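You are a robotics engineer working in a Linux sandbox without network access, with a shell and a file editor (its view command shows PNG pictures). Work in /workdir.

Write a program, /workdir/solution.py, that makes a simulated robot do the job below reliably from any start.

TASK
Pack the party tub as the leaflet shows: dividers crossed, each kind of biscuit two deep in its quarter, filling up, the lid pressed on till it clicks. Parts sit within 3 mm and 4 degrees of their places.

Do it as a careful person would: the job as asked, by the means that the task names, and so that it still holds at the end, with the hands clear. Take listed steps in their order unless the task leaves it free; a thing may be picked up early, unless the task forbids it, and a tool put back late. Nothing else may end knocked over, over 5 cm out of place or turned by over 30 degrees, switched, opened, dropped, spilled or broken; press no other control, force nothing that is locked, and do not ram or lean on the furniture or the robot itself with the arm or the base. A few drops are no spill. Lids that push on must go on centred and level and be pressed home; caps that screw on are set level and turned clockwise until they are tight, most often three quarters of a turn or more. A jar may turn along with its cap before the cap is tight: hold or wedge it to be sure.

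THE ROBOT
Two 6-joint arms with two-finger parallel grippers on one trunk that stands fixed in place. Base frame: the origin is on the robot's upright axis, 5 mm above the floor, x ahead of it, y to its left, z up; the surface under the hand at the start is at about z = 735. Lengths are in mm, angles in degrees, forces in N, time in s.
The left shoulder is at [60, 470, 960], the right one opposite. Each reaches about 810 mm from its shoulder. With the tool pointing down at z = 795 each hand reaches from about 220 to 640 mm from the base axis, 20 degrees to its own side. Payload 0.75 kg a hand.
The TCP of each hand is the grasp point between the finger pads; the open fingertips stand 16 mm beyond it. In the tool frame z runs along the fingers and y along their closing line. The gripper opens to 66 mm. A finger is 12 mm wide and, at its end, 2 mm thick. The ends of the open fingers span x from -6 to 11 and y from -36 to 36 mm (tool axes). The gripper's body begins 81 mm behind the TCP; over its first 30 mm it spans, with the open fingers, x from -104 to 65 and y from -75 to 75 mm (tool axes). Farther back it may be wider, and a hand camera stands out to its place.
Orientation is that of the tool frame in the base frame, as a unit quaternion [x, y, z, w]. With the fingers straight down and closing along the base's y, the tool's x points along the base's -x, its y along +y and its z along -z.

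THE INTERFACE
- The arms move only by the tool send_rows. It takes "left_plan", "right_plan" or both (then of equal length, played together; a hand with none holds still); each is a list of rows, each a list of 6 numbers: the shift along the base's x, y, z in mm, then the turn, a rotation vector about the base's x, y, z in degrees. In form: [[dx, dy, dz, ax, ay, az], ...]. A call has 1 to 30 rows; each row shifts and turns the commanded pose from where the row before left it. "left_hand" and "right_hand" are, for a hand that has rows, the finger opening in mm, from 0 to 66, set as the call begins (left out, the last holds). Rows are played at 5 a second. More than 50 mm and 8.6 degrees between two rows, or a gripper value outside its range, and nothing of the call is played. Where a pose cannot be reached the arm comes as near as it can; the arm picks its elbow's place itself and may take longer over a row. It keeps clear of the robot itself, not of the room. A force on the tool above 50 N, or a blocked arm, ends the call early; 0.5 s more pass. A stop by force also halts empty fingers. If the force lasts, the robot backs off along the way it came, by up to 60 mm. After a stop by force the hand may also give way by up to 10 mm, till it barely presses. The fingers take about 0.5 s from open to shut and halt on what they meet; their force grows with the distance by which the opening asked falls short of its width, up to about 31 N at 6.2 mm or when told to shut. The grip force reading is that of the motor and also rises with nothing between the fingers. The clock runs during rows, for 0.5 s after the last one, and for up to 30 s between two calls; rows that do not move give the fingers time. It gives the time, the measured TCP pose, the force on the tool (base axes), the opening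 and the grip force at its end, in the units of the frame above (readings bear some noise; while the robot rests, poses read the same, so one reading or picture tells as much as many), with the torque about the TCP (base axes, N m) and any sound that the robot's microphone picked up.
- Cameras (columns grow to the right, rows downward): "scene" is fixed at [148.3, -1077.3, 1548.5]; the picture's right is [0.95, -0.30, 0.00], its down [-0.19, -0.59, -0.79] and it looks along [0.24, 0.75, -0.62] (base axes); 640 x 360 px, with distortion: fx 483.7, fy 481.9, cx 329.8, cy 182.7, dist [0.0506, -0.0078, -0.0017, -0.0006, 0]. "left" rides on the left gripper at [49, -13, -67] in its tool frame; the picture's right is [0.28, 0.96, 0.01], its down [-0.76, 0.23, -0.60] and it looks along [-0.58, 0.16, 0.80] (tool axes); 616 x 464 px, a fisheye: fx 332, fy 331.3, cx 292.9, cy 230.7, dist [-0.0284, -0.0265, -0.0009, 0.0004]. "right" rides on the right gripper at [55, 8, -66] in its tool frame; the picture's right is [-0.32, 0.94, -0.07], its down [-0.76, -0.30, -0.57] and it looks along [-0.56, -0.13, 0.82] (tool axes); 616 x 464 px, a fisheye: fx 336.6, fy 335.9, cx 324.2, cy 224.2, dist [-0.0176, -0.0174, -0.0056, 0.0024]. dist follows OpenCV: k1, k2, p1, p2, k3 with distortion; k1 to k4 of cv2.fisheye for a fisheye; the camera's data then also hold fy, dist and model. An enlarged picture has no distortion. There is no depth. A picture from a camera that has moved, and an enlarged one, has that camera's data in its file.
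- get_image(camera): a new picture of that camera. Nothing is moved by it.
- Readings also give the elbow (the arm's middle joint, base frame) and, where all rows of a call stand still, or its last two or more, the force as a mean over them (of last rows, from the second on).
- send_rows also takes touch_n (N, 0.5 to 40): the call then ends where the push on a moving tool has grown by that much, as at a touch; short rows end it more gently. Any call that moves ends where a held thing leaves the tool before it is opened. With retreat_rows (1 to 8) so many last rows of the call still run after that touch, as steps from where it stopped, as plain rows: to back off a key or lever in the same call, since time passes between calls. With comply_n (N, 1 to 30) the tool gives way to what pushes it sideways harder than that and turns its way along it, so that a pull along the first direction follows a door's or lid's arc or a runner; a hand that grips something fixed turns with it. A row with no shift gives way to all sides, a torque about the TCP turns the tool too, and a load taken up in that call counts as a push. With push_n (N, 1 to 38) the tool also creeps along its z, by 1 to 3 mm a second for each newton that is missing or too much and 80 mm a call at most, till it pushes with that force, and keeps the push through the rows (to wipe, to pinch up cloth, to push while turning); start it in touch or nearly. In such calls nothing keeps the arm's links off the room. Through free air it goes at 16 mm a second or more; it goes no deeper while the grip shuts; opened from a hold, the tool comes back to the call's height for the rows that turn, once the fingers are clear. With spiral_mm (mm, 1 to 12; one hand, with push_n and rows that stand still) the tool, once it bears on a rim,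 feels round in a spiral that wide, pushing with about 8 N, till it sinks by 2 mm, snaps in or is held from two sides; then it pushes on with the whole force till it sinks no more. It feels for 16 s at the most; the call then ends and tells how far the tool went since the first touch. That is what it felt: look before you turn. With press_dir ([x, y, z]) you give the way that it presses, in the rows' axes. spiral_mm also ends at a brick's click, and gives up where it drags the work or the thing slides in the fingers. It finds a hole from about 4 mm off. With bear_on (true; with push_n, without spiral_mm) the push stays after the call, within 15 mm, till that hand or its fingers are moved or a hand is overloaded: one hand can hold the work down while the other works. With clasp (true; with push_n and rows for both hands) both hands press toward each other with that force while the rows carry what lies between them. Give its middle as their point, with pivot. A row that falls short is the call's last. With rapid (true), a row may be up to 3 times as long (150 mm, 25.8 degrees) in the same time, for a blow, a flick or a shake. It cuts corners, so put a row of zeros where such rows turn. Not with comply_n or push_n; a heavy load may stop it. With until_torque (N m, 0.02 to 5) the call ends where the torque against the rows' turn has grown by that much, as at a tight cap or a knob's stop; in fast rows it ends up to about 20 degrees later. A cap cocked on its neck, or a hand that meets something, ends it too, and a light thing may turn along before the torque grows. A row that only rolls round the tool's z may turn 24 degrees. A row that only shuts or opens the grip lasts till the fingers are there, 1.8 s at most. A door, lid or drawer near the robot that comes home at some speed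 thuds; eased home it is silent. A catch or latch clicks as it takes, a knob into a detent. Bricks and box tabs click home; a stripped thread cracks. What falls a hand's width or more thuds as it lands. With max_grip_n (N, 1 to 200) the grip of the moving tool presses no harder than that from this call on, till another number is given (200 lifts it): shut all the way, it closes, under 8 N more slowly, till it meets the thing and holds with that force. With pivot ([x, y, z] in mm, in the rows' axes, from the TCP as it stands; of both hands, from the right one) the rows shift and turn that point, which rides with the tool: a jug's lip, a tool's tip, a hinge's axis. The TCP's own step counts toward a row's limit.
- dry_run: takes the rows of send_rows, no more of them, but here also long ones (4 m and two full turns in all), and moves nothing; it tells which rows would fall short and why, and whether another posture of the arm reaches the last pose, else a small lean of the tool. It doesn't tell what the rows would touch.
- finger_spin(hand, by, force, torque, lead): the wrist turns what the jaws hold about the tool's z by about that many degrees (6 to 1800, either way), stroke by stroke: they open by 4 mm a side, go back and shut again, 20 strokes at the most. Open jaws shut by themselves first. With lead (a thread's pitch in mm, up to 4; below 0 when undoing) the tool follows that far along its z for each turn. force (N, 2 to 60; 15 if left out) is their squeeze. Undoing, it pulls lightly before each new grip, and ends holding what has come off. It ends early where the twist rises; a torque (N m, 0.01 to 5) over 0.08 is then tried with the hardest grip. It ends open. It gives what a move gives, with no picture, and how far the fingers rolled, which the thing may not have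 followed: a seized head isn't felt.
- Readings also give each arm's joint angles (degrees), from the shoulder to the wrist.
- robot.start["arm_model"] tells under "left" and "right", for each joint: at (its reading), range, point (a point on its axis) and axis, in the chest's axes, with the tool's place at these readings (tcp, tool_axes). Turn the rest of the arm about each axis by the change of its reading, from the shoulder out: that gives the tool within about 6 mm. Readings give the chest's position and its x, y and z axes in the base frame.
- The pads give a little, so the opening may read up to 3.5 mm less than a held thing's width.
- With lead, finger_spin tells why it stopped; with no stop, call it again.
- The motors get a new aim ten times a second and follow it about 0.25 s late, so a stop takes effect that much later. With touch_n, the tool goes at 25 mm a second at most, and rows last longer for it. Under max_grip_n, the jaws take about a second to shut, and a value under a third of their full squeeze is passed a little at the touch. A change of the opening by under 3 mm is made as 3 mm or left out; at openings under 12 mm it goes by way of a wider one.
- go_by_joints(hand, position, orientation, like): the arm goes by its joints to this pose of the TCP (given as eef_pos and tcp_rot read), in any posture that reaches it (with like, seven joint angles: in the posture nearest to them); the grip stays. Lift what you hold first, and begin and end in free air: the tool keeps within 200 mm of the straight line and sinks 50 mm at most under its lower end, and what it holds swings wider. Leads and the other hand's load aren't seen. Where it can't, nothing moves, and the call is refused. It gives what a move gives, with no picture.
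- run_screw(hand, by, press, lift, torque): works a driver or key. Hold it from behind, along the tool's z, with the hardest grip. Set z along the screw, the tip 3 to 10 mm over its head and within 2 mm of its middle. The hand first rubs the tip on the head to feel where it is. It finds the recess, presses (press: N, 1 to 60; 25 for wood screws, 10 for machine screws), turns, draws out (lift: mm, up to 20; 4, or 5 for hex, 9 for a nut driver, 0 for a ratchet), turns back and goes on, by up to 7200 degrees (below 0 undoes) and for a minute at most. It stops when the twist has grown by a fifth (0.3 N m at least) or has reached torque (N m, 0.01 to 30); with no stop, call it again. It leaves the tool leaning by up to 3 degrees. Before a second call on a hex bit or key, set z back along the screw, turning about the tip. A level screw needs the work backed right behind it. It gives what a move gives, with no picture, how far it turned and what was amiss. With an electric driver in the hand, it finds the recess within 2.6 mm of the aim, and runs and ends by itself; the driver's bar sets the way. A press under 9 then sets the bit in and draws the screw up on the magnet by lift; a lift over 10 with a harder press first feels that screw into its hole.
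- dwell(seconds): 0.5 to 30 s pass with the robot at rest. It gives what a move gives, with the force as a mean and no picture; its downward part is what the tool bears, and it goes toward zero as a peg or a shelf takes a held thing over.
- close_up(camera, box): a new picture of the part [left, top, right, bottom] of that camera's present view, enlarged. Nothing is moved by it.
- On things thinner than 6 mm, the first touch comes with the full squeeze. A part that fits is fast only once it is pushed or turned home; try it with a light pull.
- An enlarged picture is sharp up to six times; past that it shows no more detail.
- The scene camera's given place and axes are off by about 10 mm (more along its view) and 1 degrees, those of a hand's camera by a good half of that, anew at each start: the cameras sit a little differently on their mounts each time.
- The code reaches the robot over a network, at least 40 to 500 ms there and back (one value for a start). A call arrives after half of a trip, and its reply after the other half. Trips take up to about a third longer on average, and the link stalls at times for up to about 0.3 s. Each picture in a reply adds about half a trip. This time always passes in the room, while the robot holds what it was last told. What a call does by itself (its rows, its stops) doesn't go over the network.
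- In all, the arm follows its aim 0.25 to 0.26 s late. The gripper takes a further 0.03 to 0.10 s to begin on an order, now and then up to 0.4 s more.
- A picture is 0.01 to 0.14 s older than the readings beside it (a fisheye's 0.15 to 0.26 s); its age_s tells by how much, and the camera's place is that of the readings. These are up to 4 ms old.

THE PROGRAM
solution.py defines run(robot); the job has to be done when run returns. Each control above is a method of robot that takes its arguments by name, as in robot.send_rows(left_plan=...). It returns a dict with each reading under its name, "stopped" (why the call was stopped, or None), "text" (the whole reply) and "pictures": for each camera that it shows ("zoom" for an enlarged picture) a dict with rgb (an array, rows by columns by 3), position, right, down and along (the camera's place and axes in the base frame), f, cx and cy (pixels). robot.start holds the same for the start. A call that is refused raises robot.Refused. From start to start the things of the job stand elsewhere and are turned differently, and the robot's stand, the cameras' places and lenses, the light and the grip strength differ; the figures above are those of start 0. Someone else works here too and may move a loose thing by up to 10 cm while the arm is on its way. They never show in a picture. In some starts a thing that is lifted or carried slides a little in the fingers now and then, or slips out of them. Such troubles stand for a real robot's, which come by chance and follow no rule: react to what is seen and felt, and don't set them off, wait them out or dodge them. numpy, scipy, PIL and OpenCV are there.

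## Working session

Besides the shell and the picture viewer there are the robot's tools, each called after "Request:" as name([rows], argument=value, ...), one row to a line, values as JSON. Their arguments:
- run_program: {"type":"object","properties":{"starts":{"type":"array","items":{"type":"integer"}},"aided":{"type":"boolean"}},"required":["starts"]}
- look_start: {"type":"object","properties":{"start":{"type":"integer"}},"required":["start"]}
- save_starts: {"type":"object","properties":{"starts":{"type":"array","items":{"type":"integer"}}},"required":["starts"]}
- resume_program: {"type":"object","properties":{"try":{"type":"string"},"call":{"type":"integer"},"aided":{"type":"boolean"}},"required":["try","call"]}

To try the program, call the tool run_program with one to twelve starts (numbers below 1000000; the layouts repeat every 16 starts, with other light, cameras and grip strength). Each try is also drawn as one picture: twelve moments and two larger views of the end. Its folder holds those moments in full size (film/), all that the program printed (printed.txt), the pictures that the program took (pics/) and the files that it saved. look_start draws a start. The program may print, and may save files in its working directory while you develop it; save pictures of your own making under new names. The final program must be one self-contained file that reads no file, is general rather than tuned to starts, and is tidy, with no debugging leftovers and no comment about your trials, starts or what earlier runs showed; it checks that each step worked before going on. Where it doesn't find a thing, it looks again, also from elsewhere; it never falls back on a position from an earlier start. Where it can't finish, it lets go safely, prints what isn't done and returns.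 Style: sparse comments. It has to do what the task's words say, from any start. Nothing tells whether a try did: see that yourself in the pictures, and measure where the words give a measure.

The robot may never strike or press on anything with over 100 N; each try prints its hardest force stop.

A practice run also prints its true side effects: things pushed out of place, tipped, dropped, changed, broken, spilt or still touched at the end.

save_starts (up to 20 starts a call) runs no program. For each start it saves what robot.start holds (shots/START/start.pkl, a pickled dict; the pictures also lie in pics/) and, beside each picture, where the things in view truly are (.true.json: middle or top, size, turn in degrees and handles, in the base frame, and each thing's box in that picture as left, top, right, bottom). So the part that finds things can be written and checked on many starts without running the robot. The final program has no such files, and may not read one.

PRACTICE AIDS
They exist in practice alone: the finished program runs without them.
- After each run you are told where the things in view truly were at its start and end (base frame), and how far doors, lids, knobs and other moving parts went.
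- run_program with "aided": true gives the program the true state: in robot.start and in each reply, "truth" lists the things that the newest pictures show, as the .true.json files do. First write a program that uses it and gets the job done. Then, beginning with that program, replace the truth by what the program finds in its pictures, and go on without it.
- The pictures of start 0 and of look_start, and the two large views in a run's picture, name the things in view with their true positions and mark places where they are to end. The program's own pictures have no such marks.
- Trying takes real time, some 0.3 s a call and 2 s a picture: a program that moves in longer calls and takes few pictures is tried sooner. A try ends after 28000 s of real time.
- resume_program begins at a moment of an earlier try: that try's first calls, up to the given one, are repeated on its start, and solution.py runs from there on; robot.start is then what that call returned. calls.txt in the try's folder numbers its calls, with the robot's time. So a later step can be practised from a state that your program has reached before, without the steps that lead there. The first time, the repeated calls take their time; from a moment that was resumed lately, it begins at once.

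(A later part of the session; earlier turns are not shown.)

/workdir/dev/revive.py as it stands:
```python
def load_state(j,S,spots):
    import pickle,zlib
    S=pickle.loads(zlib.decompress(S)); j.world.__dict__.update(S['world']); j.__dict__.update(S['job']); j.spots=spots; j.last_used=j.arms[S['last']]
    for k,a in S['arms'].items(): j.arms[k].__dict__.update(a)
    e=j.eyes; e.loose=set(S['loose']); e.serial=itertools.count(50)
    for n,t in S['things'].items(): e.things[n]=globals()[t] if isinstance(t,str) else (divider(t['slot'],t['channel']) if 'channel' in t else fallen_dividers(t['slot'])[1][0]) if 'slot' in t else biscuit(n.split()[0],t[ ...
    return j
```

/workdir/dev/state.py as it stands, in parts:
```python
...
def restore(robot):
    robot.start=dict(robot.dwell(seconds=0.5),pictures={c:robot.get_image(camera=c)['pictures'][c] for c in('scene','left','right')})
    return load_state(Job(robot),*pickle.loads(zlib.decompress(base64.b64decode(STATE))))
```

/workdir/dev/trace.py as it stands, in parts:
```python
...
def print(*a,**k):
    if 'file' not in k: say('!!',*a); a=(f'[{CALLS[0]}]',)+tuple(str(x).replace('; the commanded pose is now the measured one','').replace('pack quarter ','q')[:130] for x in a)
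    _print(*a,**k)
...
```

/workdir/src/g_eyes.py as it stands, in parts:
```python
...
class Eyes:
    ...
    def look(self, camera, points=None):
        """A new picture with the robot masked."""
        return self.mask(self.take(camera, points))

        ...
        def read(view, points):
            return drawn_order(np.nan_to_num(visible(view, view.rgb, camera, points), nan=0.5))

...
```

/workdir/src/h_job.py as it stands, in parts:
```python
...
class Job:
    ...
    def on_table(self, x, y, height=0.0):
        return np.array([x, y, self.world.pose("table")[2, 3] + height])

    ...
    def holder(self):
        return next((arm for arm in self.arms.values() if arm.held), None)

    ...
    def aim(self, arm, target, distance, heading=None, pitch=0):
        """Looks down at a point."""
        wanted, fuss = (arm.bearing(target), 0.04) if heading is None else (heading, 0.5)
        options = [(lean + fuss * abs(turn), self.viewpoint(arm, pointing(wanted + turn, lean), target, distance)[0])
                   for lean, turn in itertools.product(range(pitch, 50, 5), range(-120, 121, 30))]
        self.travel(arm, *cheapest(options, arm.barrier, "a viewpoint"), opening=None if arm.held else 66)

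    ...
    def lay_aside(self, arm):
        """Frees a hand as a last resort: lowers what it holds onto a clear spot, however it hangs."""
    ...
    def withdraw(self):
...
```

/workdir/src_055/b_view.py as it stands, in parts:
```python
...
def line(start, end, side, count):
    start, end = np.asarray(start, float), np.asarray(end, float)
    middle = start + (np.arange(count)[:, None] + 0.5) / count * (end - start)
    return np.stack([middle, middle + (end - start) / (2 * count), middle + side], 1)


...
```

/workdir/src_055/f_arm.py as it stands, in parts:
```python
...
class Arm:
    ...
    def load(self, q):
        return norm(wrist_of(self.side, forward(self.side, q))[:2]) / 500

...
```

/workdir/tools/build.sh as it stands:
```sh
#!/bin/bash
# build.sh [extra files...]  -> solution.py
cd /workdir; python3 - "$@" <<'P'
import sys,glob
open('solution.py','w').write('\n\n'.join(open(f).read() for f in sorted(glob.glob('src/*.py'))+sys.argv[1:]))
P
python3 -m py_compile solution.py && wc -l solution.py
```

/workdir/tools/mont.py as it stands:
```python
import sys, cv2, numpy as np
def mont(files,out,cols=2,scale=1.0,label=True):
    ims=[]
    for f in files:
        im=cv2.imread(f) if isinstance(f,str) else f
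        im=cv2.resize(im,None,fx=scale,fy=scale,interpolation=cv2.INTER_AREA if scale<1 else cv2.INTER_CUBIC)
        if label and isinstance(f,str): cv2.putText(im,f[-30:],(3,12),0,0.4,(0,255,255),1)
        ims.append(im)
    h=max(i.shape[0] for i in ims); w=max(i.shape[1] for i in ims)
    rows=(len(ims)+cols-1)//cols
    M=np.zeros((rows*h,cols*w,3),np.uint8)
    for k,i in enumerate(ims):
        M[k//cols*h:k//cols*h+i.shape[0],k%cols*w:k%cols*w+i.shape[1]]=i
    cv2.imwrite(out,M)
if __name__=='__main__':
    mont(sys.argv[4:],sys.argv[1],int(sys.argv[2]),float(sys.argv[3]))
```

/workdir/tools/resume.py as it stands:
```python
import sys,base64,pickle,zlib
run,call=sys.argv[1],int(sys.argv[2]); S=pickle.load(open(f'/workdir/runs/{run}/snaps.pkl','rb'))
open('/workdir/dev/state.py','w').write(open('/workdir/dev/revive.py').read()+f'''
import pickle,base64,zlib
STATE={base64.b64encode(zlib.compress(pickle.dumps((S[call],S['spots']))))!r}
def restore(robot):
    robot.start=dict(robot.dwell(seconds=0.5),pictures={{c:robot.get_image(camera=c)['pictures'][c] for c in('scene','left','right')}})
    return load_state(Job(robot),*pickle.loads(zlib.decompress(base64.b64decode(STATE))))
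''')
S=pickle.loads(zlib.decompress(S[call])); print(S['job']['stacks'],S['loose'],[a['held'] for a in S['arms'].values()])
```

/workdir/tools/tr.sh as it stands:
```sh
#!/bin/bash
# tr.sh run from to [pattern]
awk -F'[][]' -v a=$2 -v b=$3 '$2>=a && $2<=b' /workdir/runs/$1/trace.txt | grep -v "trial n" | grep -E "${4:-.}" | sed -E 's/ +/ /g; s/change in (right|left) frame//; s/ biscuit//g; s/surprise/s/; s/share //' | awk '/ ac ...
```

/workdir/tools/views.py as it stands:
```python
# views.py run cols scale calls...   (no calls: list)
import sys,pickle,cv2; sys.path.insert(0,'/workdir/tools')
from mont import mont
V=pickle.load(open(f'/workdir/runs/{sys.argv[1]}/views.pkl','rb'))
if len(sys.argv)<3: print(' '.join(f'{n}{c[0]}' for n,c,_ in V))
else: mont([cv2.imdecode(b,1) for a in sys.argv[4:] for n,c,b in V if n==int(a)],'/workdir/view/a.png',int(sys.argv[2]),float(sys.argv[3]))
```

Request:
run_program(starts=[162,194,210], aided=true)

```text
start 162: the program ran to its end; ended at 861 s after 480 calls; force stops 0; side effects: none; picture: runs/063_start162/film.png
truly, at the start (base frame, mm): party tub middle [314.0, -282.0, 756.0], turned -96.0 degrees; tub divider middle [251.0, -602.0, 758.0], turned 170.0 degrees; tub divider middle [228.0, -672.0, 758.0], turned 171.0 degrees; pandan biscuit middle [259.0, 87.0, 743.0], turned -112.0 degrees; pandan biscuit middle [286.0, 142.0, 743.0], turned -69.0 degrees; chocolate biscuit middle [300.0, 1.0, 743.0], turned -131.0 degrees; chocolate biscuit middle [261.0, -45.0, 743.0], turned -129.0 degrees; strawberry biscuit middle [242.0, 31.0, 743.0], turned 127.0 degrees; strawberry biscuit middle [313.0, 56.0, 743.0], turned -144.0 degrees; butter biscuit middle [353.0, 145.0, 743.0], turned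 74.0 degrees; butter biscuit middle [199.0, -48.0, 743.0], turned 100.0 degrees; tub lid middle [252.0, -474.0, 757.0], turned -107.0 degrees; biscuit tray middle [271.0, 53.0, 738.0], turned -112.0 degrees; lid board middle [247.0, -549.0, 743.0], turned -99.0 degrees; lower bearing block middle [417.0, 98.0, 742.0], turned -45.0 degrees; middle bearing block middle [501.0, 119.0, 755.0], turned -96.0 degrees
truly, at the end (base frame, mm): party tub middle [314.0, -287.0, 756.0], turned -95.0 degrees; tub divider middle [314.0, -287.0, 754.0], turned -95.0 degrees; tub divider middle [314.0, -286.0, 754.0], turned 175.0 degrees; pandan biscuit middle [356.0, -252.0, 743.0], turned -164.0 degrees; pandan biscuit middle [357.0, -253.0, 755.0], turned -142.0 degrees; chocolate biscuit middle [350.0, -328.0, 755.0], turned 79.0 degrees; chocolate biscuit middle [350.0, -330.0, 743.0], turned 172.0 degrees; strawberry biscuit middle [272.0, -323.0, 743.0], turned -83.0 degrees; strawberry biscuit middle [272.0, -322.0, 755.0], turned -112.0 degrees; butter biscuit middle [279.0, -244.0, 755.0], turned 22.0 degrees; butter biscuit middle [280.0, -245.0, 743.0], turned -3.0 degrees; tub lid middle [314.0, -287.0, 789.0], turned -95.0 degrees; lid board middle [247.0, -548.0, 743.0], turned -99.0 degrees; lower bearing block middle [434.0, 239.0, 742.0], turned -59.0 degrees; middle bearing block middle [509.0, 216.0, 755.0], turned -79.0 degrees; party tub leaflet middle [671.0, -240.0, 865.0], turned -97.0 degrees
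[125] pack the biscuits: the butter biscuit 9 has moved

start 194: the program ran to its end; ended at 986 s after 496 calls; force stops 0; side effects: none; picture: runs/063_start194/film.png
truly, at the start (base frame, mm): party tub middle [314.0, -282.0, 756.0], turned -96.0 degrees; tub divider middle [251.0, -602.0, 758.0], turned 170.0 degrees; tub divider middle [228.0, -672.0, 758.0], turned 171.0 degrees; pandan biscuit middle [259.0, 87.0, 743.0], turned -112.0 degrees; pandan biscuit middle [286.0, 142.0, 743.0], turned -69.0 degrees; chocolate biscuit middle [300.0, 1.0, 743.0], turned -131.0 degrees; chocolate biscuit middle [261.0, -45.0, 743.0], turned -129.0 degrees; strawberry biscuit middle [242.0, 31.0, 743.0], turned 127.0 degrees; strawberry biscuit middle [313.0, 56.0, 743.0], turned -144.0 degrees; butter biscuit middle [353.0, 145.0, 743.0], turned 74.0 degrees; butter biscuit middle [199.0, -48.0, 743.0], turned 100.0 degrees; tub lid middle [252.0, -474.0, 757.0], turned -107.0 degrees; biscuit tray middle [271.0, 53.0, 738.0], turned -112.0 degrees; lid board middle [247.0, -549.0, 743.0], turned -99.0 degrees; lower bearing block middle [417.0, 98.0, 742.0], turned -45.0 degrees; middle bearing block middle [501.0, 119.0, 755.0], turned -96.0 degrees
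truly, at the end (base frame, mm): party tub middle [314.0, -282.0, 756.0], turned -96.0 degrees; tub divider middle [314.0, -282.0, 754.0], turned -96.0 degrees; tub divider middle [315.0, -282.0, 754.0], turned 174.0 degrees; pandan biscuit middle [357.0, -247.0, 743.0], turned 156.0 degrees; pandan biscuit middle [356.0, -247.0, 755.0], turned 130.0 degrees; chocolate biscuit middle [350.0, -325.0, 755.0], turned -131.0 degrees; chocolate biscuit middle [350.0, -326.0, 743.0], turned 172.0 degrees; strawberry biscuit middle [272.0, -317.0, 743.0], turned -68.0 degrees; strawberry biscuit middle [271.0, -318.0, 755.0], turned -99.0 degrees; butter biscuit middle [279.0, -239.0, 755.0], turned -2.0 degrees; butter biscuit middle [279.0, -239.0, 743.0], turned -5.0 degrees; tub lid middle [314.0, -282.0, 789.0], turned -96.0 degrees; lid board middle [246.0, -547.0, 743.0], turned -99.0 degrees; handwheel roller middle [504.0, 661.0, 771.0], turned -44.0 degrees; lower bearing block middle [434.0, 239.0, 742.0], turned -59.0 degrees; roller rest middle [526.0, 706.0, 754.0], turned -44.0 degrees

start 210: the program ran to its end; ended at 936 s after 522 calls; force stops 0; side effects: none; picture: runs/063_start210/film.png
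truly, at the start (base frame, mm): party tub middle [314.0, -282.0, 756.0], turned -96.0 degrees; tub divider middle [251.0, -602.0, 758.0], turned 170.0 degrees; tub divider middle [228.0, -672.0, 758.0], turned 171.0 degrees; pandan biscuit middle [259.0, 87.0, 743.0], turned -112.0 degrees; pandan biscuit middle [286.0, 142.0, 743.0], turned -69.0 degrees; chocolate biscuit middle [300.0, 1.0, 743.0], turned -131.0 degrees; chocolate biscuit middle [261.0, -45.0, 743.0], turned -129.0 degrees; strawberry biscuit middle [242.0, 31.0, 743.0], turned 127.0 degrees; strawberry biscuit middle [313.0, 56.0, 743.0], turned -144.0 degrees; butter biscuit middle [353.0, 145.0, 743.0], turned 74.0 degrees; butter biscuit middle [199.0, -48.0, 743.0], turned 100.0 degrees; tub lid middle [252.0, -474.0, 757.0], turned -107.0 degrees; biscuit tray middle [271.0, 53.0, 738.0], turned -112.0 degrees; lower bearing block middle [417.0, 98.0, 742.0], turned -45.0 degrees; lid board middle [247.0, -549.0, 743.0], turned -99.0 degrees; middle bearing block middle [501.0, 119.0, 755.0], turned -96.0 degrees
truly, at the end (base frame, mm): party tub middle [313.0, -288.0, 756.0], turned -96.0 degrees; tub divider middle [313.0, -288.0, 754.0], turned -96.0 degrees; tub divider middle [314.0, -288.0, 754.0], turned 174.0 degrees; pandan biscuit middle [357.0, -254.0, 743.0], turned 156.0 degrees; pandan biscuit middle [356.0, -253.0, 755.0], turned 130.0 degrees; chocolate biscuit middle [350.0, -330.0, 755.0], turned -131.0 degrees; chocolate biscuit middle [349.0, -330.0, 743.0], turned 171.0 degrees; strawberry biscuit middle [271.0, -323.0, 743.0], turned -68.0 degrees; strawberry biscuit middle [270.0, -322.0, 755.0], turned -100.0 degrees; butter biscuit middle [277.0, -244.0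, 755.0], turned -5.0 degrees; butter biscuit middle [279.0, -244.0, 743.0], turned -105.0 degrees; tub lid middle [313.0, -288.0, 789.0], turned -96.0 degrees; lid board middle [247.0, -549.0, 743.0], turned -99.0 degrees; lower bearing block middle [434.0, 239.0, 742.0], turned -59.0 degrees; middle bearing block middle [509.0, 216.0, 755.0], turned -79.0 degrees; party tub leaflet middle [671.0, -240.0, 865.0], turned -97.0 degrees
```

```bash
cd /workdir && python3 tools/score.py 063 2>&1 | cut -c1-260; for s in 162 194 210; do echo == $s; grep -E "DIV|!!|sort_out|drag|locate" runs/063_start$s/trace.txt | cut -c1-160; done; tools/tr.sh 063_start162 118 135 | cut -c1-200
```

```text
start162 11 ppccbbss worst BL0 1.9 ang 0 1.9 1.8 0.4 1.7 1.9 0.9 0.7 1.1 0.0 0.0 0.0 snap
start194 11 ppccbbss worst FR0 1.3 ang 0 0.3 1.3 1.2 1.0 0.3 0.3 1.3 1.0 0.0 1.0 1.0 snap
start210 11 ppccbbss worst BR1 1.6 ang 0 1.1 1.1 0.3 1.6 0.7 1.2 0.3 0.3 1.0 0.0 0.0 snap
== 162
[48]    DIV True ends [-1.8 -0.3] [ 1.0  0.7 80.1] -0.6 1.0 | true [ 0.9  1.1 80.0] 0.0 0
[54]    DIV True ends [-20.2  18.1] [ 1.0  0.4 60.0] -14.6 0.5 | true [ 1.0  0.1 60.0] -14.0 1
[60]    DIV True ends [ 0.4 -0.0] [-0.1  2.3 59.5] 0.2 0.5 | true [ 0.0  0.0 60.0] 1.0 0
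[66]    DIV True ends [-0.7  0.3] [ 0.2 -0.4 20.8] -0.4 0.8 | true [ 0.1 -1.0 21.0] -1.0 0
[93]    DIV True ends [1.0 1.2] [ 3.0  1.1 77.6] -0.1 4.0 | true [ 3.0  0.3 78.0] 0.0 176
[97]    DIV True ends [-0.9 -0.9] [ 0.4 -0.8 78.9] 0.0 0.2 | true [ 0.1 -1.0 79.0] 0.0 180
[102]    DIV True ends [ 20.4 -18.5] [ 1.2  1.0 60.9] 14.9 0.1 | true [ 1.0  0.1 61.0] 15.0 180
[106]    DIV True ends [ 0.5 -0.2] [ 0.6  0.1 59.4] 0.3 0.2 | true [ 1.1 -0.9 60.0] 1.0 179
[111]    DIV True ends [0.8 1.5] [ 0.7  1.2 20.3] -0.3 0.2 | true [ 0.9  1.1 21.0] 0.0 180
[125] !! pack the biscuits: the butter biscuit 9 has moved
[451] == locate right lid
== 194
[48]    DIV True ends [-1.9 -1.6] [ 1.7  0.4 80.2] -0.1 0.3 | true [ 2.0  0.2 80.0] 0.0 0
[55]    DIV True ends [-20.4  18.6] [ 0.8 -0.0 60.6] -15.0 0.3 | true [ 1.0  0.1 60.0] -15.0 0
[59]    DIV True ends [0.1 0.3] [-0.2  1.0 60.1] -0.1 0.4 | true [-0.1  1.0 60.0] 0.0 0
[65]    DIV True ends [-0.6 -0.3] [ 0.4 -0.2 21.7] -0.1 0.3 | true [ 1.0  0.1 21.0] 0.0 0
[88]    DIV True ends [0.8 1.4] [ 2.0  1.1 80.4] -0.2 0.4 | true [ 1.9  1.2 80.0] 0.0 180
[95]    DIV True ends [ 20.0 -18.7] [ 0.8  0.6 60.4] 14.9 0.4 | true [ 0.9  1.1 61.0] 15.0 180
[99]    DIV True ends [0.6 1.4] [ 0.4  0.9 60.3] -0.3 0.2 | true [-0.1  1.0 61.0] 0.0 179
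[104]    DIV True ends [0.4 0.6] [ 1.2  0.4 21.3] -0.1 0.3 | true [ 1.0  0.1 21.0] 0.0 179
[461] == locate right lid
== 210
[51]    DIV True ends [-1.9 -0.7] [ 1.3 -2.3 80.2] -0.4 0.3 | true [ 1.2 -1.9 80.0] 0.0 0
[56]    DIV True ends [-20.3  18.5] [ 0.9  1.8 60.6] -14.9 0.1 | true [ 0.8  2.1 60.0] -15.0 0
[61]    DIV True ends [-0.2 -0.2] [ 0.2  5.1 59.3] 0.0 0.0 | true [ 0.1 -1.0 59.0] 0.0 0
[66]    DIV True ends [ 0.3 -0.2] [-0.1 -0.6 21.3] 0.2 0.4 | true [ 0.0  0.0 21.0] 0.0 0
[95]    DIV True ends [0.6 1.5] [ 1.0  1.1 82.0] -0.4 1.1 | true [ 1.0  0.1 81.0] -1.0 179
[101]    DIV True ends [ 21.4 -18.1] [ 0.8  1.7 59.3] 15.1 0.1 | true [ 0.9  1.1 59.0] 15.0 179
[105]    DIV True ends [1.2 1.7] [ 0.9  1.4 59.1] -0.2 0.3 | true [ 1.0  0.1 59.0] -1.0 179
[112]    DIV True ends [-0.3  0.2] [ 0.7  0.0 21.9] -0.2 0.2 | true [ 0.0  0.0 21.0] -1.0 179
[494] == locate right lid

[119] fit left tub n4/4 1.00 s 0.5
[119] fit left butter 2 n42/42 1.00 s 0.1 =>  [-0.0 0.1 0.0 0.1 -0.0 -0.4] k 0.991
[119] fit left pandan 6 n42/42 1.00 s 0.6 =>  [ 0.0 -0.1 -0.7 0.5 0.0 -1.6] k 0.991
[119] fit left strawberry 8 n42/42 1.00 s 0.6 =>  [ 0.2 -0.1 -0.5 -0.0 0.0 0.3] k 0.991
[119] fit left strawberry 3 n42/42 1.00 s 0.3 =>  [ 0.0 -0.0 0.0 -0.3 0.0 1.3] k 0.991 =>  [-0.0 -0.3 -0.3 -0.5 -0.5 0.2] k 0.991
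[119] fit left pandan 4 n34/34 1.00 s 0.3 =>  [-0.0 -0.0 -0.2 0.1 0.1 -0.3] k 0.991
[119] notice_biscuits -> ['butter 2', 'pandan 6', 'strawberry 8', 'strawberry 3', 'butter 9', 'pandan 4']
[119] == fetch_biscuit 0
[123] fit right butter 9 n42/42 1.00 s 0.6 =>  [-0.4 1.3 0.4 -0.3 0.3 0.7] k 0.991
[123] fit right pandan 6 n42/42 1.00 s 0.6 =>  [ 0.4 -0.1 0.0 0.0 0.0 0.4] k 0.991
[123] fit right pandan 4 n42/42 1.00 s 0.2 =>  [ 0.1 0.1 -0.1 0.1 0.0 0.1] k 0.991
[123] fit right strawberry 3 n42/42 1.00 s 0.7 =>  [-0.0 -0.2 -0.2 -0.1 0.1 -1.9] k 0.991
[123] fit right strawberry 8 n41/42 0.98 s 0.4 =>  [-0.0 0.1 0.2 -0.0 0.0 0.3] k 0.991
[123] notice_biscuits -> ['butter 9', 'pandan 6', 'pandan 4', 'strawberry 3', 'strawberry 8']
[123] == take_biscuit butter 9 right
[124] go right calls 1 err [ 0.9 -0.3 1.4 0.4 -0.2 0.0] F [1.55, 4.28, 4.63]
[125] fit right butter 9 n10/42 0.24 s 1.6
[125] == note_loss butter 9
[125] !! pack thes: the butter 9 has moved
[125] == recover
[126] == pack_biscuits
[126] == find_stray butter
[128] fit right tub n49/78 0.63 s 1.1 =>  [-0.8 -1.3 0.2 0.0 -0.2 0.1] k 0.990
[128] fit right butter 2 n38/42 0.90 s 0.1 =>  [ 0.0 0.0 0.1 0.1 -0.0 -0.2] k 0.990 =>  [ 0.2 0.0 -0.9 1.0 1.1 -1.5] k 0.990
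[128] fit right pandan 4 n34/42 0.81 s 0.5 =>  [ 0.1 0.1 0.1 -0.0 -0.0 0.1] k 0.990
[128] fit right pandan 6 n36/42 0.86 s 0.3 =>  [-0.0 0.0 0.1 0.2 -0.0 -0.7] k 0.990
[128] fit right strawberry 3 n41/42 0.98 s 0.6 =>  [-0.1 -0.0 -0.1 0.0 0.0 -0.0] k 0.990
[128] fit right strawberry 8 n42/42 1.00 s 0.6 =>  [ 0.1 0.1 0.1 -0.0 0.0 0.2] k 0.990
[128] fit right chocolate 7 n42/42 1.00 s 0.8 =>  [ 0.2 -0.2 -0.2 0.2 0.0 -0.8] k 0.990
[128] fit right chocolate 5 n38/42 0.90 s 0.4 =>  [-0.1 -0.0 -0.0 -0.2 0.0 0.6] k 0.990
[128] notice_biscuits -> ['butter 2', 'butter 10', 'pandan 4', 'pandan 6', 'strawberry 3', 'strawberry 8', 'chocolate 7', 'chocolate 5']
[128] == fetch_biscuit 0
[130] fit right butter 10 n42/42 1.00 s 0.7 =>  [ 0.7 -0.5 0.3 -0.1 0.8 1.7] k 0.990
[130] fit right pandan 4 n41/42 0.98 s 0.2 =>  [-0.1 -0.0 0.2 0.0 0.0 0.2] k 0.990
[130] fit right pandan 6 n40/42 0.95 s 0.4 =>  [-0.1 -0.0 -0.1 0.0 0.0 0.1] k 0.990
[130] fit right strawberry 8 n42/42 1.00 s 0.6 =>  [-0.1 0.0 -0.1 -0.0 0.0 0.5] k 0.990
[130] fit right strawberry 3 n35/35 1.00 s 0.4 =>  [-0.1 -0.0 0.1 -0.0 -0.0 -0.7] k 0.990
[130] notice_biscuits -> ['butter 10', 'pandan 4', 'pandan 6', 'strawberry 8', 'strawberry 3']
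[130] == take_biscuit butter 10 right
[131] go right calls 1 err [-0.3 -0.5 1.4 -0.0 -0.3 -0.1] F [1.7, 4.17, 4.64]
[132] fit right butter 10 n42/42 1.00 s 0.5 =>  [ 0.3 0.0 -0.3 0.5 0.2 -0.5] k 0.990
[134] go right calls 2 err [-0.6 0.3 -0.2 0.0 -0.1 0.2] F [5.49, 10.34, -6.19]
```

```bash
cd /workdir && tools/tr.sh 063_start210 49 66 | cut -c1-200; tools/tr.sh 063_start162 53 66 | cut -c1-200; python3 tools/views.py 063_start210 3 0.8 50 55 60
```

```text
[50] fit left right n19/22 0.86 s 0.9 =>  [ 0.9 3.4 -0.5 -0.1 -0.2 -0.0] k 0.998
[50] fit left lower divider n24/24 1.00 s 0.5 =>  [-2.1 -0.3 0.1 -0.0 -0.2 0.1] k 0.998
[50] side lower divider slide [ 1.5 -0.7 0.2]
[51] fit right lower divider n24/25 0.96 s 1.3 =>  [-0.4 0.1 0.2 0.0 -0.5 -0.0] k 0.998
[51] held lower divider True slide [ 0.9 0.0 0.1 0.0 -0.3 0.0]
[51] fit right tub n27/29 0.93 s 0.9 =>  [-0.2 -0.2 -0.5 -0.0 0.2 -0.2] k 0.998
[51] DIV True ends [-1.9 -0.7] [ 1.3 -2.3 80.2] -0.4 0.3 | true [ 1.2 -1.9 80.0] 0.0 0
[52] go right calls 1 err [ 0.1 -0.8 0.2 -0.1 0.1 0.0] F [-10.03, -7.08, 3.42]
[53] go right calls 1 err [ 0.6 0.8 -0.0 -0.0 0.0 0.1] F [1.25, 0.08, 5.97]
[55] fit left right n18/22 0.82 s 0.4 =>  [ 0.6 0.3 -0.4 0.0 -0.1 -0.0] k 0.998
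[55] fit left lower divider n40/45 0.89 s 0.3 =>  [-0.5 0.2 0.7 -0.1 0.1 0.0] k 0.998
[55] side lower divider slide [ 0.8 -0.0 -0.5]
[56] fit right lower divider n23/25 0.92 s 1.9 =>  [-0.7 0.0 -0.3 0.0 0.1 0.0] k 0.997
[56] held lower divider True slide [ 0.0 0.0 -0.2 0.0 -0.4 0.0]
[56] fit right tub n21/24 0.88 s 0.3 =>  [0.1 0.1 0.2 0.0 0.0 0.1] k 0.997
[56] DIV True ends [-20.3 18.5] [ 0.9 1.8 60.6] -14.9 0.1 | true [ 0.8 2.1 60.0] -15.0 0
[58] go right calls 2 err [-0.1 0.3 -0.4 -0.0 0.0 0.2] F [10.63, 9.22, -6.32]
[60] fit left right n18/19 0.95 s 0.3 =>  [ 0.4 -0.1 -0.1 -0.1 -0.1 0.1] k 0.997
[60] fit left lower divider n18/24 0.75 s 1.0 =>  [ 4.6 1.5 -1.4 -0.0 0.0 0.1] k 0.997
[60] side lower divider slide [-5.3 0.1 -0.5]
[61] fit right lower divider n22/27 0.81 s 0.4 =>  [ 0.0 0.0 -0.1 -0.0 0.1 0.0] k 0.997
[61] held lower divider True slide [-5.3 0.0 0.1 0.0 -0.4 0.0]
[61] fit right tub n21/23 0.91 s 0.7 =>  [-0.4 0.3 -0.1 -0.0 0.1 -0.2] k 0.997
[61] DIV True ends [-0.2 -0.2] [ 0.2 5.1 59.3] 0.0 0.0 | true [ 0.1 -1.0 59.0] 0.0 0
[62] go right calls 1 err [ 0.2 0.1 -0.7 0.0 -0.0 0.2] F [10.06, 9.61, -5.81]
[66] fit right lower divider n24/27 0.89 s 2.0 =>  [ 1.8 -0.0 0.1 -0.0 0.3 -0.0] k 0.997
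[66] held lower divider True slide [-3.6 0.0 0.1 0.0 -0.1 0.0]
[66] fit right tub n17/17 1.00 s 0.8 =>  [ 0.3 -0.6 -0.3 -0.0 -0.1 0.1] k 0.997
[66] DIV True ends [ 0.3 -0.2] [-0.1 -0.6 21.3] 0.2 0.4 | true [ 0.0 0.0 21.0] 0.0 0

[53] fit left right n15/19 0.79 s 0.7 =>  [-1.5 -1.5 -0.2 0.0 0.1 0.0] k 0.994
[53] fit left lower divider n26/30 0.87 s 0.5 =>  [ 1.8 1.1 0.2 -0.3 0.2 0.1] k 0.994
[53] side lower divider slide [-3.0 0.7 0.6]
[54] fit right lower divider n20/21 0.95 s 3.3 =>  [ 1.1 -0.1 0.4 -0.1 -0.4 -0.0] k 0.997
[54] held lower divider True slide [-1.6 0.0 0.4 0.0 0.3 0.0]
[54] fit right tub n12/14 0.86 s 1.0 =>  [-0.8 0.1 -0.1 0.1 -0.2 0.2] k 0.996
[54] DIV True ends [-20.2 18.1] [ 1.0 0.4 60.0] -14.6 0.5 | true [ 1.0 0.1 60.0] -14.0 1
[57] go right calls 3 err [-0.5 -1.1 -0.6 -0.3 0.4 0.4] F [-0.92, -1.41, -8.52]
[59] fit left right n18/19 0.95 s 0.6 =>  [ 1.4 0.8 0.6 0.0 -0.1 -0.0] k 0.996
[59] fit left lower divider n22/25 0.88 s 0.5 =>  [ 2.4 1.0 -1.2 -0.0 0.1 0.0] k 0.996
[59] side lower divider slide [-4.2 -0.1 0.2]
[60] fit right lower divider n16/21 0.76 s 1.6 =>  [-0.9 0.0 -0.2 0.0 0.1 -0.0] k 0.995
[60] held lower divider True slide [-5.2 0.0 -0.1 0.0 0.3 0.0]
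[60] fit right tub n9/10 0.90 s 0.9 =>  [ 0.0 0.3 -0.5 -0.0 0.0 -0.2] k 0.994
[60] DIV True ends [ 0.4 -0.0] [-0.1 2.3 59.5] 0.2 0.5 | true [ 0.0 0.0 60.0] 1.0 0
[62] go right calls 2 err [ 0.2 0.2 -0.1 0.1 -0.0 -0.2] F [8.86, 5.93, -3.48]
[66] fit right lower divider n16/21 0.76 s 1.5 =>  [ 0.4 0.0 -0.2 -0.0 0.8 0.0] k 0.994
[66] held lower divider True slide [-5.1 0.0 0.1 0.0 1.1 0.0]
[66] fit right tub n9/9 1.00 s 0.3 =>  [-0.1 -0.1 0.1 0.0 0.0 0.2] k 0.994
[66] DIV True ends [-0.7 0.3] [ 0.2 -0.4 20.8] -0.4 0.8 | true [ 0.1 -1.0 21.0] -1.0 0
```

View /workdir/view/a.png

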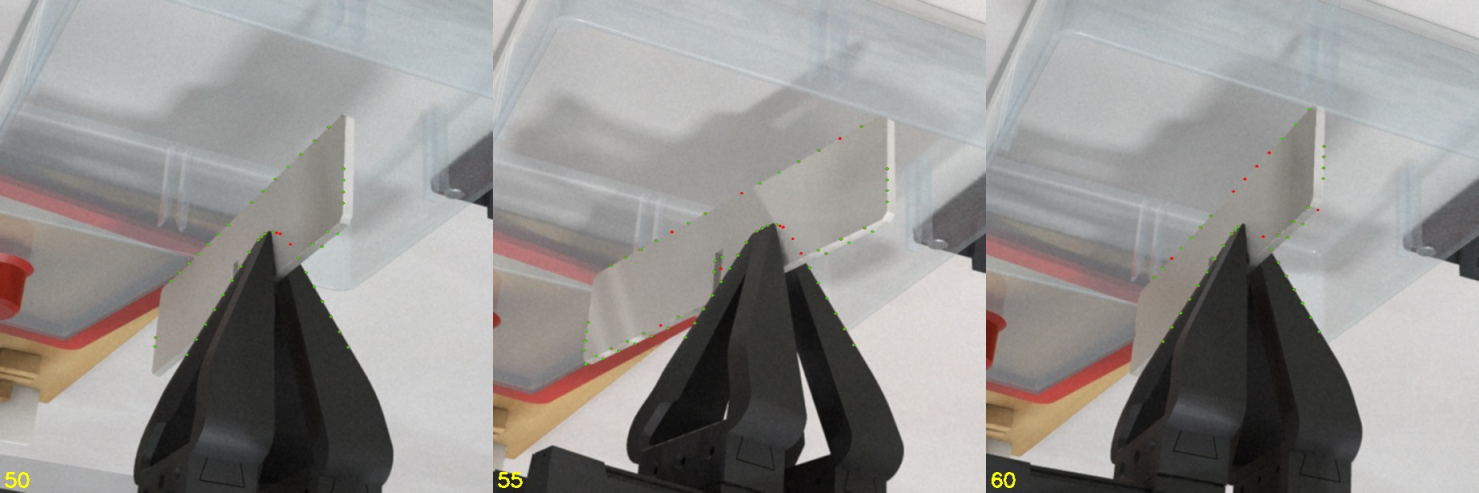

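```bash
cd /workdir && cat src/c_shapes.py && sed -n 60,145p src/d_world.py
```

```text
# ---------------------------------------------------------------- shapes
# Sizes are those of a tub 160 mm wide; the scale of the set at hand is estimated from the pictures.
# Each shape has its origin in the middle of its foot and gives the outline seen from an eye.

TUB_HALF, TUB_MOUTH_HALF, TUB_FOOT_HALF, TUB_HEIGHT, TUB_FLOOR = 80.0, 77.6, 75.1, 46.8, 3.3
DIVIDER_HALF, DIVIDER_HEIGHT = 76.15, 34.0
LID_HALF, LID_PANE_HALF, LID_SEAT = 80.9, 68.85, 39.6
KNOB_RADIUS, KNOB_TOP = 16.2, 31.9
KNOB = np.r_[ring(KNOB_RADIUS, 10.5, 16), ring(11.8, KNOB_TOP, 16)]
BISCUIT_RADIUS, BISCUIT_HEIGHT, FILLING_RADIUS = 20.65, 12.0, 8.95
BOARD_TOP, TRAY_FLOOR = 8.0, 3.6
BISCUIT_MIDDLE, DIVIDER_MIDDLE = BISCUIT_HEIGHT / 2 * UP, DIVIDER_HEIGHT / 2 * UP
# the lowest corners of the gripper's body and camera, in the tool's frame
HAND_CORNERS = np.array([[x, side * y, z] for side in (-1, 1) for x, y, z in (
    (-106, 35, -79), (-70, 35, -79), (-35, 77, -79), (35, 77, -79), (72, 32, -56), (24, 55, -31), (-24, 55, -31))])
SIDES = [rot_z(90 * i) for i in range(4)]


def box(xs, ys, zs):
    """Points along the long (x) edges of a box."""
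    return np.array(list(itertools.product(np.linspace(*xs, 5), ys, zs)), float)


def tub_shape(eye):
    pieces = []
    for R in SIDES:
        x, _, z = eye @ R
        band = abs(TUB_FOOT_HALF + (x - TUB_FOOT_HALF) * TUB_HEIGHT / z - TUB_HALF)
        if x < TUB_HALF or band > 5:
            down = [TUB_FOOT_HALF - TUB_HALF, 0, -TUB_HEIGHT]
            pieces.append(line([TUB_HALF, -70, TUB_HEIGHT], [TUB_HALF, 70, TUB_HEIGHT], unit(np.array(down)), 10) @ R.T)
            if band > 5:
                pieces.append(line([TUB_FOOT_HALF, -66, 1.7], [TUB_FOOT_HALF, 66, 1.7], -unit(np.array(down)), 8) @ R.T)
        if x > TUB_HALF + 3:
            pieces.append(line([TUB_MOUTH_HALF, -68, TUB_HEIGHT], [TUB_MOUTH_HALF, 68, TUB_HEIGHT], [1, 0, 0], 14) @ R.T)
    return [("tint", np.concatenate(pieces), 0.3)]


def divider_shape(eye, slot, channel):
    """slot is 1 for the divider slotted from above, -1 for the other, 0 for the long edges alone."""
    h, end, face = DIVIDER_HEIGHT, DIVIDER_HALF, np.copysign(1.5, eye[1])
    slant = abs(eye[1]) / np.hypot(eye[1], eye[2])
    count, roughness = (7, 0.25) if eye[2] > 130 else (14, 0.15)
    edges, crease, ends, cut = [], [], [], []
    for s in (-1, 1):
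        low = 0 if abs(eye[1]) > 1.5 else h
        edges.append(line([5 * s, -face, h], [(end - 4) * s, -face, h], [0, face, 0], count))
        edges.append(line([5 * s, face, low], [(end - 6) * s, face, low], [0, -face, 0], count))
        if channel != "pale" and slant > 0.11:
            crease.append(line([5 * s, face, h], [(end - 4) * s, face, h], [0, -face, 0], count))
        if eye[0] * s < end:
            ends += 2 * [line([end * s, -1, h], [end * s, 1, h], [-s, 0, 0], 1)]
        if slant > 0.12:
            ends.append(line([end * s, face, h / 2], [end * s, face, h - 3], [-s, 0, 0], 2 + 2 * (slant > 0.45)))
        if slant > 0.2:
            cut.append(line([1.7 * s, face, 17 + slot], [1.7 * s, face, 17 + 13 * slot], [s, 0, 0], 3))
        if slot > 0 and eye[0] * s > -0.1 * eye[2]:
            x, z = (3.4, h) if eye[0] * s > 0.42 * (eye[2] - h) else (1.7, h - 4)
            cut += 2 * [line([x * s, -1.2, z], [x * s, 1.2, z], [s, 0, 0], 1)]
        elif slot > 0:
            cut.append(line([1.7 * s, -face, 24], [1.7 * s, -face, 30], [s, 0, 0], 2))
    marks = [("any", np.concatenate(pieces), rough) for pieces, rough in ((ends, 0.4), (cut, 0.12)) if pieces and slot]
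    return [(name, np.concatenate(pieces), roughness) for name, pieces in ((channel, edges), ("any", crease)) if pieces] + marks


def flat_divider_shape(eye, slot):
    h, end, face = DIVIDER_HEIGHT, DIVIDER_HALF, np.copysign(1.5, eye[1])
    half = np.r_[line([5, face, 0], [end - 6, face, 0], UP, 7), line([5, face, h], [end - 6, face, h], -UP, 7),
                 line([end, face, 5], [end, face, h - 5], [-1, 0, 0], 5),
                 line([1.7, face, 17 + slot], [1.7, face, 17 + 13 * slot], [1, 0, 0], 3)]
    return [("shine", np.r_[half, half * [-1, 1, 1]], 0.2)]


def round_outline(points, eye):
    """Pieces along the silhouette of a convex body."""
    middle = points.mean(0)
    return np.concatenate([line(points[i], points[j], 0.1 * (middle - (points[i] + points[j]) / 2), 1)
                           for i, j in silhouette(points, eye)])


def lid_shape(eye):
    pieces = []
    for R in SIDES:
        x = (eye @ R)[0]
        if x < LID_HALF:
            pieces.append(line([LID_HALF, -72, 9.3], [LID_HALF, 72, 9.3], [-1, 0, 0], 10) @ R.T)
        pieces.append(line([LID_PANE_HALF, -64, 10.1], [LID_PANE_HALF, 64, 10.1], [1, 0, 0], 10) @ R.T)
    return [("red", np.concatenate(pieces), 0.2), ("red", round_outline(KNOB, eye), 0.35)]


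def biscuit_shape(eye, stretch, channel):
    body = np.r_[ring(BISCUIT_RADIUS, 1.6, 24), ring(BISCUIT_RADIUS, 9.8, 24)]
    outline = [(channel, round_outline(body @ stretch, eye), 0.7)]
    if unit(eye)[2] > 0.45:
        outline.append(("any", round_outline(ring(FILLING_RADIUS, 10.5, 16) @ stretch, eye), 0.35))
    return outline


def finger_corners(opening, side, length=40.0):
    """The tapered end of a finger, in the tool's frame."""
    return np.array([[x + dx * h, side * (opening / 2 + y + (dy + twist * front) * h), 16 - h]
                     for h in (0, length)
                     for front, (x, dx) in enumerate(((-1.47, -0.36), (8.38, 0.2)))
                     for y, dy, twist in ((-0.05, 0.101, 0.01), (1.95, 0.425, 0.016))])


def knuckle_corners(opening, side):
    return np.array([[x, side * (opening / 2 + y), z]
                     for half, inner, outer, z in ((16, 4, 18, -22), (20, 4, 32, -29), (24, 6, 34, -44))
                     for x in (-half, half) for y in (inner, outer)])


def finger_points(opening):
    """Points along the edges of both fingers, across their tips, and from one tip to the other."""
    tips, roots = np.moveaxis([finger_corners(opening, side, 54).reshape(2, 4, 3) for side in (-1, 1)], 1, 0)
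    return np.r_[np.linspace(tips, roots, 37).reshape(-1, 3), np.linspace(tips[:, :2], tips[:, 2:], 5).reshape(-1, 3),
                 np.linspace(*tips.mean(1), 50)]


def finger_shape(eye, opening):
    """Seen from the side, the two fingers merge into one wedge."""
    pieces, fingers, apart = [], [finger_corners(opening, side) for side in (-1, 1)], abs(eye[1]) < 40
    for corners in fingers if apart else [np.concatenate(fingers)]:
        for i, j in silhouette(corners, eye):
            a, b = corners[i], corners[j]
            if max(a[2], b[2]) > 0 and norm(b - a) > 4:
                pieces.append(line(a + unit(b - a), b - unit(b - a), 0.2 * (corners.mean(0) - (a + b) / 2),
                                   8 if norm(b - a) > 20 else 3))
    return [("dark", np.concatenate(pieces), 0.03 if apart else 0.5)]
        for side in SHOULDERS:
            self.declare(side + " joints", [1.2, 1.5, 1.5, 2.5, 2.5, 2.5, 4, 4, 4])
            self.declare(side, ARM_WANDER)
            mount = inverse(forward(side, self.joints[side])) @ given_pose(start["pictures"][side])
            self.link(side + " camera", side, mount, spread(6, 6, 0.45, 0.45))

    def __getitem__(self, name):
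        return self.mean[self.slots[name]]

    def declare(self, name, deviations):
        """Starts a block of the state afresh, at zero."""
        if name not in self.slots:
            self.slots[name] = np.arange(len(deviations)) + len(self.mean)
            self.mean = np.pad(self.mean, (0, len(deviations)))
            self.cov = np.pad(self.cov, (0, len(deviations)))
        self.fade(name, 0.0, deviations)

    def fade(self, name, keep, deviations):
        slot = self.slots[name]
        self.mean[slot] *= keep
        self.cov[slot] *= keep
        self.cov[:, slot] *= keep
        self.cov[slot, slot] += np.square(deviations)

    def link(self, name, parent, anchor, deviations):
        self.links[name] = parent, anchor
        self.declare(name, deviations)

    def moved(self, side, joints):
        keep = np.exp(-norm(joints - self.joints[side]) / 60)
        self.fade(side, keep, ARM_WANDER * np.sqrt(1 - keep ** 2))
        self.joints[side] = joints

    @property
    def scale(self):
        return 1 + self["scale"][0]

    def pose(self, name, seen_from=None):
        if seen_from is not None:
            return inverse(self.pose(seen_from)) @ self.pose(name)
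        if name is None:
            return np.eye(4)
        if name in SHOULDERS:
            error = self[name + " joints"]
            return nudged(shifted(forward(name, self.joints[name] + error[:6]), error[6:]), self[name])
        parent, anchor = self.links[name]
        return self.pose(parent) @ nudged(anchor, self[name])

    def joints_for(self, side, T):
        """The readings at which the tool truly has this pose."""
        error = self[side + " joints"]
        return backward(side, shifted(nudged(T, -self[side]), -error[6:])) - error[:6]

    def chain(self, name):
        if name in SHOULDERS:
            return [name, name + " joints"]
        return [] if name is None else [name] + self.chain(self.links[name][0])

    def expect(self, name, seen_from):
        """A relative pose, shrunk to the shapes' size, and its derivative by the state."""
        def relative():
            T = self.pose(name, seen_from)
            return T if name in SHOULDERS else frame(T[:3, :3], T[:3, 3] / self.scale)

        pose, jacobian = relative(), np.zeros((6, len(self.mean)))
        for block in {"scale"} | (set(self.chain(name)) ^ set(self.chain(seen_from))):
            for i in self.slots[block]:
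                self.mean[i] += 1e-4
                jacobian[:, i] = difference(relative(), pose) / 1e-4
                self.mean[i] -= 1e-4
        return pose, jacobian

    def fit(self, view, name, shape, start=None, reach=None):
        expected, jacobian = self.expect(name, view.camera)
        cov = jacobian @ self.cov @ jacobian.T + np.diag(np.square(spread(0.1, 0.1, 0.03, 0.03)))
        if reach is None:
            reach = np.clip(2.5 * np.sqrt(cov[0, 0] + cov[1, 1]), 2.0, 12.0)
        return Fit(view, shape, expected if start is None else start, expected, cov, reach)

    def accept(self, view, name, fit):
        expected, jacobian = self.expect(name, view.camera)
        cross = self.cov @ jacobian.T
        gain = cross @ np.linalg.inv(np.eye(6) + fit.information @ jacobian @ cross)
        self.mean -= gain @ (fit.information @ difference(expected, fit.pose) + fit.pull)
        self.cov -= gain @ fit.information @ cross.T
        self.cov = (self.cov + self.cov.T) / 2
```

```bash
cd /workdir && sed -n 60,185p src/b_view.py
```

```text
        return self.hidden + self.murky if channel == "tint" else self.hidden

    def patch(self, points, margin):
        """A mask of the convex outline of these camera-frame points."""
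        mask = np.zeros_like(self.hidden)
        if points[:, 2].min() > 5:
            hull = cv2.convexHull(np.clip(self.project(points), -5000, 5000).astype(np.int32))
            cv2.fillConvexPoly(mask, hull, 1.0)
            cv2.polylines(mask, [hull], True, 1.0, 2 * margin)
        return mask


def sample(image, pixels):
    """Values of the image at these pixels, NaN outside it."""
    grid = np.clip(pixels, -9, 9999).reshape(len(pixels), -1, 2).astype(np.float32)
    values = cv2.remap(image, grid, None, cv2.INTER_LINEAR, borderMode=cv2.BORDER_CONSTANT,
                       borderValue=(np.nan,) * 3)
    return values.reshape(pixels.shape[:-1] + image.shape[2:])


# ---------------------------------------------------------------- fitting outlines
# An outline is a list of (channel, pieces, roughness in mm). A piece of edge is three points:
# its middle, its end, and a point on the side where the channel is higher.

def line(start, end, side, count):
    start, end = np.asarray(start, float), np.asarray(end, float)
    middle = start + (np.arange(count)[:, None] + 0.5) / count * (end - start)
    return np.stack([middle, middle + (end - start) / (2 * count), middle + side], 1)


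def ring(radius, z, count):
    angle = np.arange(count) * 2 * np.pi / count
    return np.c_[radius * np.cos(angle), radius * np.sin(angle), np.full(count, z)]


def silhouette(points, eye):
    """Index pairs of the edges that bound the convex hull of the points as seen from the eye."""
    rays = unit(points - eye)
    rays = rays @ upright_on(unit(rays.mean(0)))
    flat = rays[:, :2] / np.maximum(rays[:, 2:], 0.05)
    order = cv2.convexHull(flat.astype(np.float32), returnPoints=False).ravel()
    return list(zip(order, np.roll(order, -1)))


def edge_normals(pixels):
    normal = unit((pixels[:, 1] - pixels[:, 0])[:, ::-1] * [1, -1])
    return normal * np.where(((pixels[:, 2] - pixels[:, 0]) * normal).sum(1) < 0, -1, 1)[:, None]


def find_edges(view, channel, pieces, reach):
    """Searches across each piece (camera frame) for its step: pixels, normals, seen and found flags."""
    pixels = view.project(pieces)
    along, normal = pixels[:, 1] - pixels[:, 0], edge_normals(pixels)
    offsets = np.arange(-np.ceil(reach) - 3, np.ceil(reach) + 3.1, 0.5)
    grid = (pixels[:, 0, None, None] + offsets[None, :, None, None] * normal[:, None, None]
            + np.linspace(-1, 1, 9)[None, None, :, None] * along[:, None, None])
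    blocked = ndimage.maximum_filter1d(~(sample(view.cover(channel), grid).max(2) < 0.5), 7, axis=1)
    colours = np.nan_to_num(sample(view.rgb, grid).mean(2))
    slopes = 7 * ndimage.gaussian_filter1d(colours, 2.0, order=1, axis=1, mode="nearest")
    steps = norm(slopes) / 0.2
    if channel != "any":
        profile = np.nan_to_num(sample(view.channels[channel], grid).mean(2))
        # a divider has much the colour of the table, so any edge counts for something
        steps = np.maximum(7 * ndimage.gaussian_filter1d(profile, 2.4, order=1, axis=1, mode="nearest"),
                           0.6 * np.tanh(steps) * (channel in ("pale", "warm", "shine")))

    def peak(strength, weight):
        crest = (strength >= np.roll(strength, 1, 1)) & (strength >= np.roll(strength, -1, 1))
        score = strength * weight * crest * ~blocked * (abs(offsets) <= reach + 0.5)
        best = np.clip(score.argmax(1), 5, len(offsets) - 6)
        low, top, high = (strength[rows, best + i] for i in (-1, 0, 1))
        fine = np.clip(0.25 * (low - high) / np.minimum(low - 2 * top + high, -1e-9), -0.5, 0.5)
        return best, offsets[best] + fine, top * (score[rows, best] > 0)

    rows = np.arange(len(pieces))
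    best, offset, height = peak(steps, np.exp(-0.5 * (offsets / reach) ** 2))
    if channel != "tint":
        # colour ratios put a blurred edge too far into its darker side
        contrast = colours[rows, best + 5] - colours[rows, best - 5]
        _, exact, sharp = peak((slopes * contrast[:, None]).sum(2), abs(offsets - offset[:, None]) <= 2)
        offset = np.where(sharp > 0.01, exact, offset)
    seen = ~blocked[:, len(offsets) // 2]
    return pixels[:, 0] + offset[:, None] * normal, normal, seen, seen & (height > 0.25)


class Fit:
    """The pose, in the camera's frame, that lays a shape's outline on the picture's edges."""

    def __init__(self, view, shape, start, expected, spread, reach):
        stiffness = np.linalg.inv(spread)
        self.pose = start
        while True:
            outline = shape(inverse(self.pose)[:3, 3])
            points = np.concatenate([pieces[:, 0] for _, pieces, _ in outline])
            roughness = np.concatenate([np.full(len(pieces), rough) for _, pieces, rough in outline])
            placed = apply(self.pose, points)
            moves = np.stack([view.project(placed + 0.1 * e) - view.project(placed) for e in np.eye(3)], 2) * 10
            inside = (abs(view.project(placed) / view.size - 0.5) < 0.5).all(1)
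            per_mm = np.median(np.sqrt((moves[inside] ** 2).sum((1, 2)) / 2)) if inside.any() else 1.0
            search = np.clip(reach * per_mm, 2.0, 40.0)
            edges = [find_edges(view, c, apply(self.pose, p), search) for c, p, _ in outline]
            pixels, normals, seen, found = (np.concatenate(column) for column in zip(*edges))
            gradient = np.einsum("ni,nij->nj", normals, moves)
            noise = np.hypot(0.35, roughness * norm(gradient))
            jacobian = np.c_[gradient, np.radians(np.cross(placed - self.pose[:3, 3], gradient))]
            # neighbouring pieces share their errors
            weight = found / noise ** 2 * min(1.0, 24 / max(found.sum(), 1))
            for _ in range(5):
                miss = ((view.project(apply(self.pose, points)) - pixels) * normals).sum(1) * found
                robust = weight / (1 + (miss / np.maximum(1.5 * noise, search / 4)) ** 2)
                self.information = jacobian.T @ (jacobian * robust[:, None])
                self.pull = jacobian.T @ (robust * miss)
                step = -np.linalg.solve(self.information + stiffness,
                                        self.pull + stiffness @ difference(self.pose, expected))
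                self.pose = nudged(self.pose, step)
                self.pull += self.information @ step
            if reach < 0.8:
                break
            reach *= 0.65
        self.points, self.seen = points, seen
        self.matched = found & (abs(miss) < 2.5 * noise)
        self.count = int(self.matched.sum())
        self.support = float((found / (1 + (miss / (1.5 * noise)) ** 2)).sum())
        self.share = self.count / max(seen.sum(), 1)
        away = difference(self.pose, expected)
        self.surprise = float(np.sqrt(away @ stiffness @ away))
```

```bash
cd /workdir && python3 dev/u8.py 063 > /tmp/before063.txt 2>&1; cat /tmp/before063.txt; python3 - <<'E'
s=open('src/c_shapes.py').read()
old='''        if slant > 0.12:
            ends.append(line([end * s, face, h / 2], [end * s, face, h - 3], [-s, 0, 0], 2 + 2 * (slant > 0.45)))
'''
new='''        if slant > 0.12:
            ends += [line([end * s, y, h / 2], [end * s, y, h - 3], [-s, 0, 0], 2 + 2 * (slant > 0.45))
                     for y in ([face, -face] if eye[0] * s - end > abs(eye[1]) / 2 + 50 else [face])]
'''
assert old in s
open('src/c_shapes.py','w').write(s.replace(old,new))
E
(python3 dev/u8.py 063 062 > /tmp/after1.txt 2>&1 &) ; python3 dev/u8.py 049 053 > /tmp/after2.txt 2>&1; sleep 20; echo; cat /tmp/after1.txt; echo; cat /tmp/after2.txt
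```

```text
063 162 59 rig 18/19 s0.5 | low 22/25 s0.5 | low 17/21 s1.6 | tub 9/10 s1.0 [-2.3  0.0  0.4]
063 210 60 rig 19/22 s0.4 | low 18/24 s0.9 | low 23/29 s1.9 | tub 21/23 s0.8 [-7.9 -0.2 -0.6]
19 mean [-0.5  0.3 -0.1] sd [ 1.8  0.5  0.5]

062 162 89 rig 18/19 s0.5 | low 23/31 s0.7 NO | low 18/22 s0.6 | tub 13/14 s1.1 [-3.9  0.5 -0.1]
062 162 105 rig 18/19 s0.4 | low 23/31 s0.8 NO | low 18/22 s0.4 | tub 9/13 s0.9 NO [-4.3  0.9 -0.4]
062 162 113 rig 19/22 s0.5 | low 24/31 s0.8 | low 20/21 s1.6 | tub 8/14 s0.6 NO [-0.7 -0.1  0.5]
062 162 130 rig 19/22 s0.6 | low 26/30 s3.3 | low 16/21 s1.6 | tub 8/12 s1.5 NO [-1.6  0.6  2.3]
062 162 278 rig 16/19 s0.8 | low 30/33 s3.0 | low 20/21 s1.3 | tub 11/13 s1.0 [-2.3 -0.2  1.5]
062 162 291 rig 11/19 s1.4 | low 15/23 s3.8 NO | low 19/20 s3.8 | tub 12/14 s0.6 [-0.8 -0.6  2.5]
82 mean [-0.2  0.2  0.4] sd [ 1.0  0.4  0.9]

99 mean [-0.1  0.0  0.2] sd [ 0.6  0.5  0.7]
```

```bash
cd /workdir && grep -nE "== (hover|set_lid|take_lid)" runs/063_start194/trace.txt | sed -n '1,3p;$p' ; grep -E "== set_lid" runs/063_start194/trace.txt; cat > dev/layaside.py <<'E'
def run(robot):
    job=restore(robot)
    job.lay_aside(job.holder())
    job.withdraw()
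    job.aim(job.left,job.on_table(350,0),330,0,-10); job.eyes.look('left')
E
python3 - <<'E'
import pickle
S=pickle.load(open('/workdir/runs/063_start194/snaps.pkl','rb')); print([k for k in S if k!='spots' and (40<k<50)])
E
```

```text
261:[43] == hover right
336:[83] == hover right
422:[127] == hover right
1082:[473] == hover right
[471] == set_lid
[41, 43, 46, 47, 48]
```

```bash
cd /workdir && python3 tools/resume.py 063_start194 48 && tools/build.sh dev/state.py dev/layaside.py dev/trace.py
```

```text
[[], [], [], []] {'pandan biscuit 3', 'chocolate biscuit 7', 'butter biscuit 8', 'strawberry biscuit 2', 'chocolate biscuit 4', 'strawberry biscuit 6', 'butter biscuit 1', 'pandan biscuit 5'} [None, 'lower divider']
2667 solution.py
```

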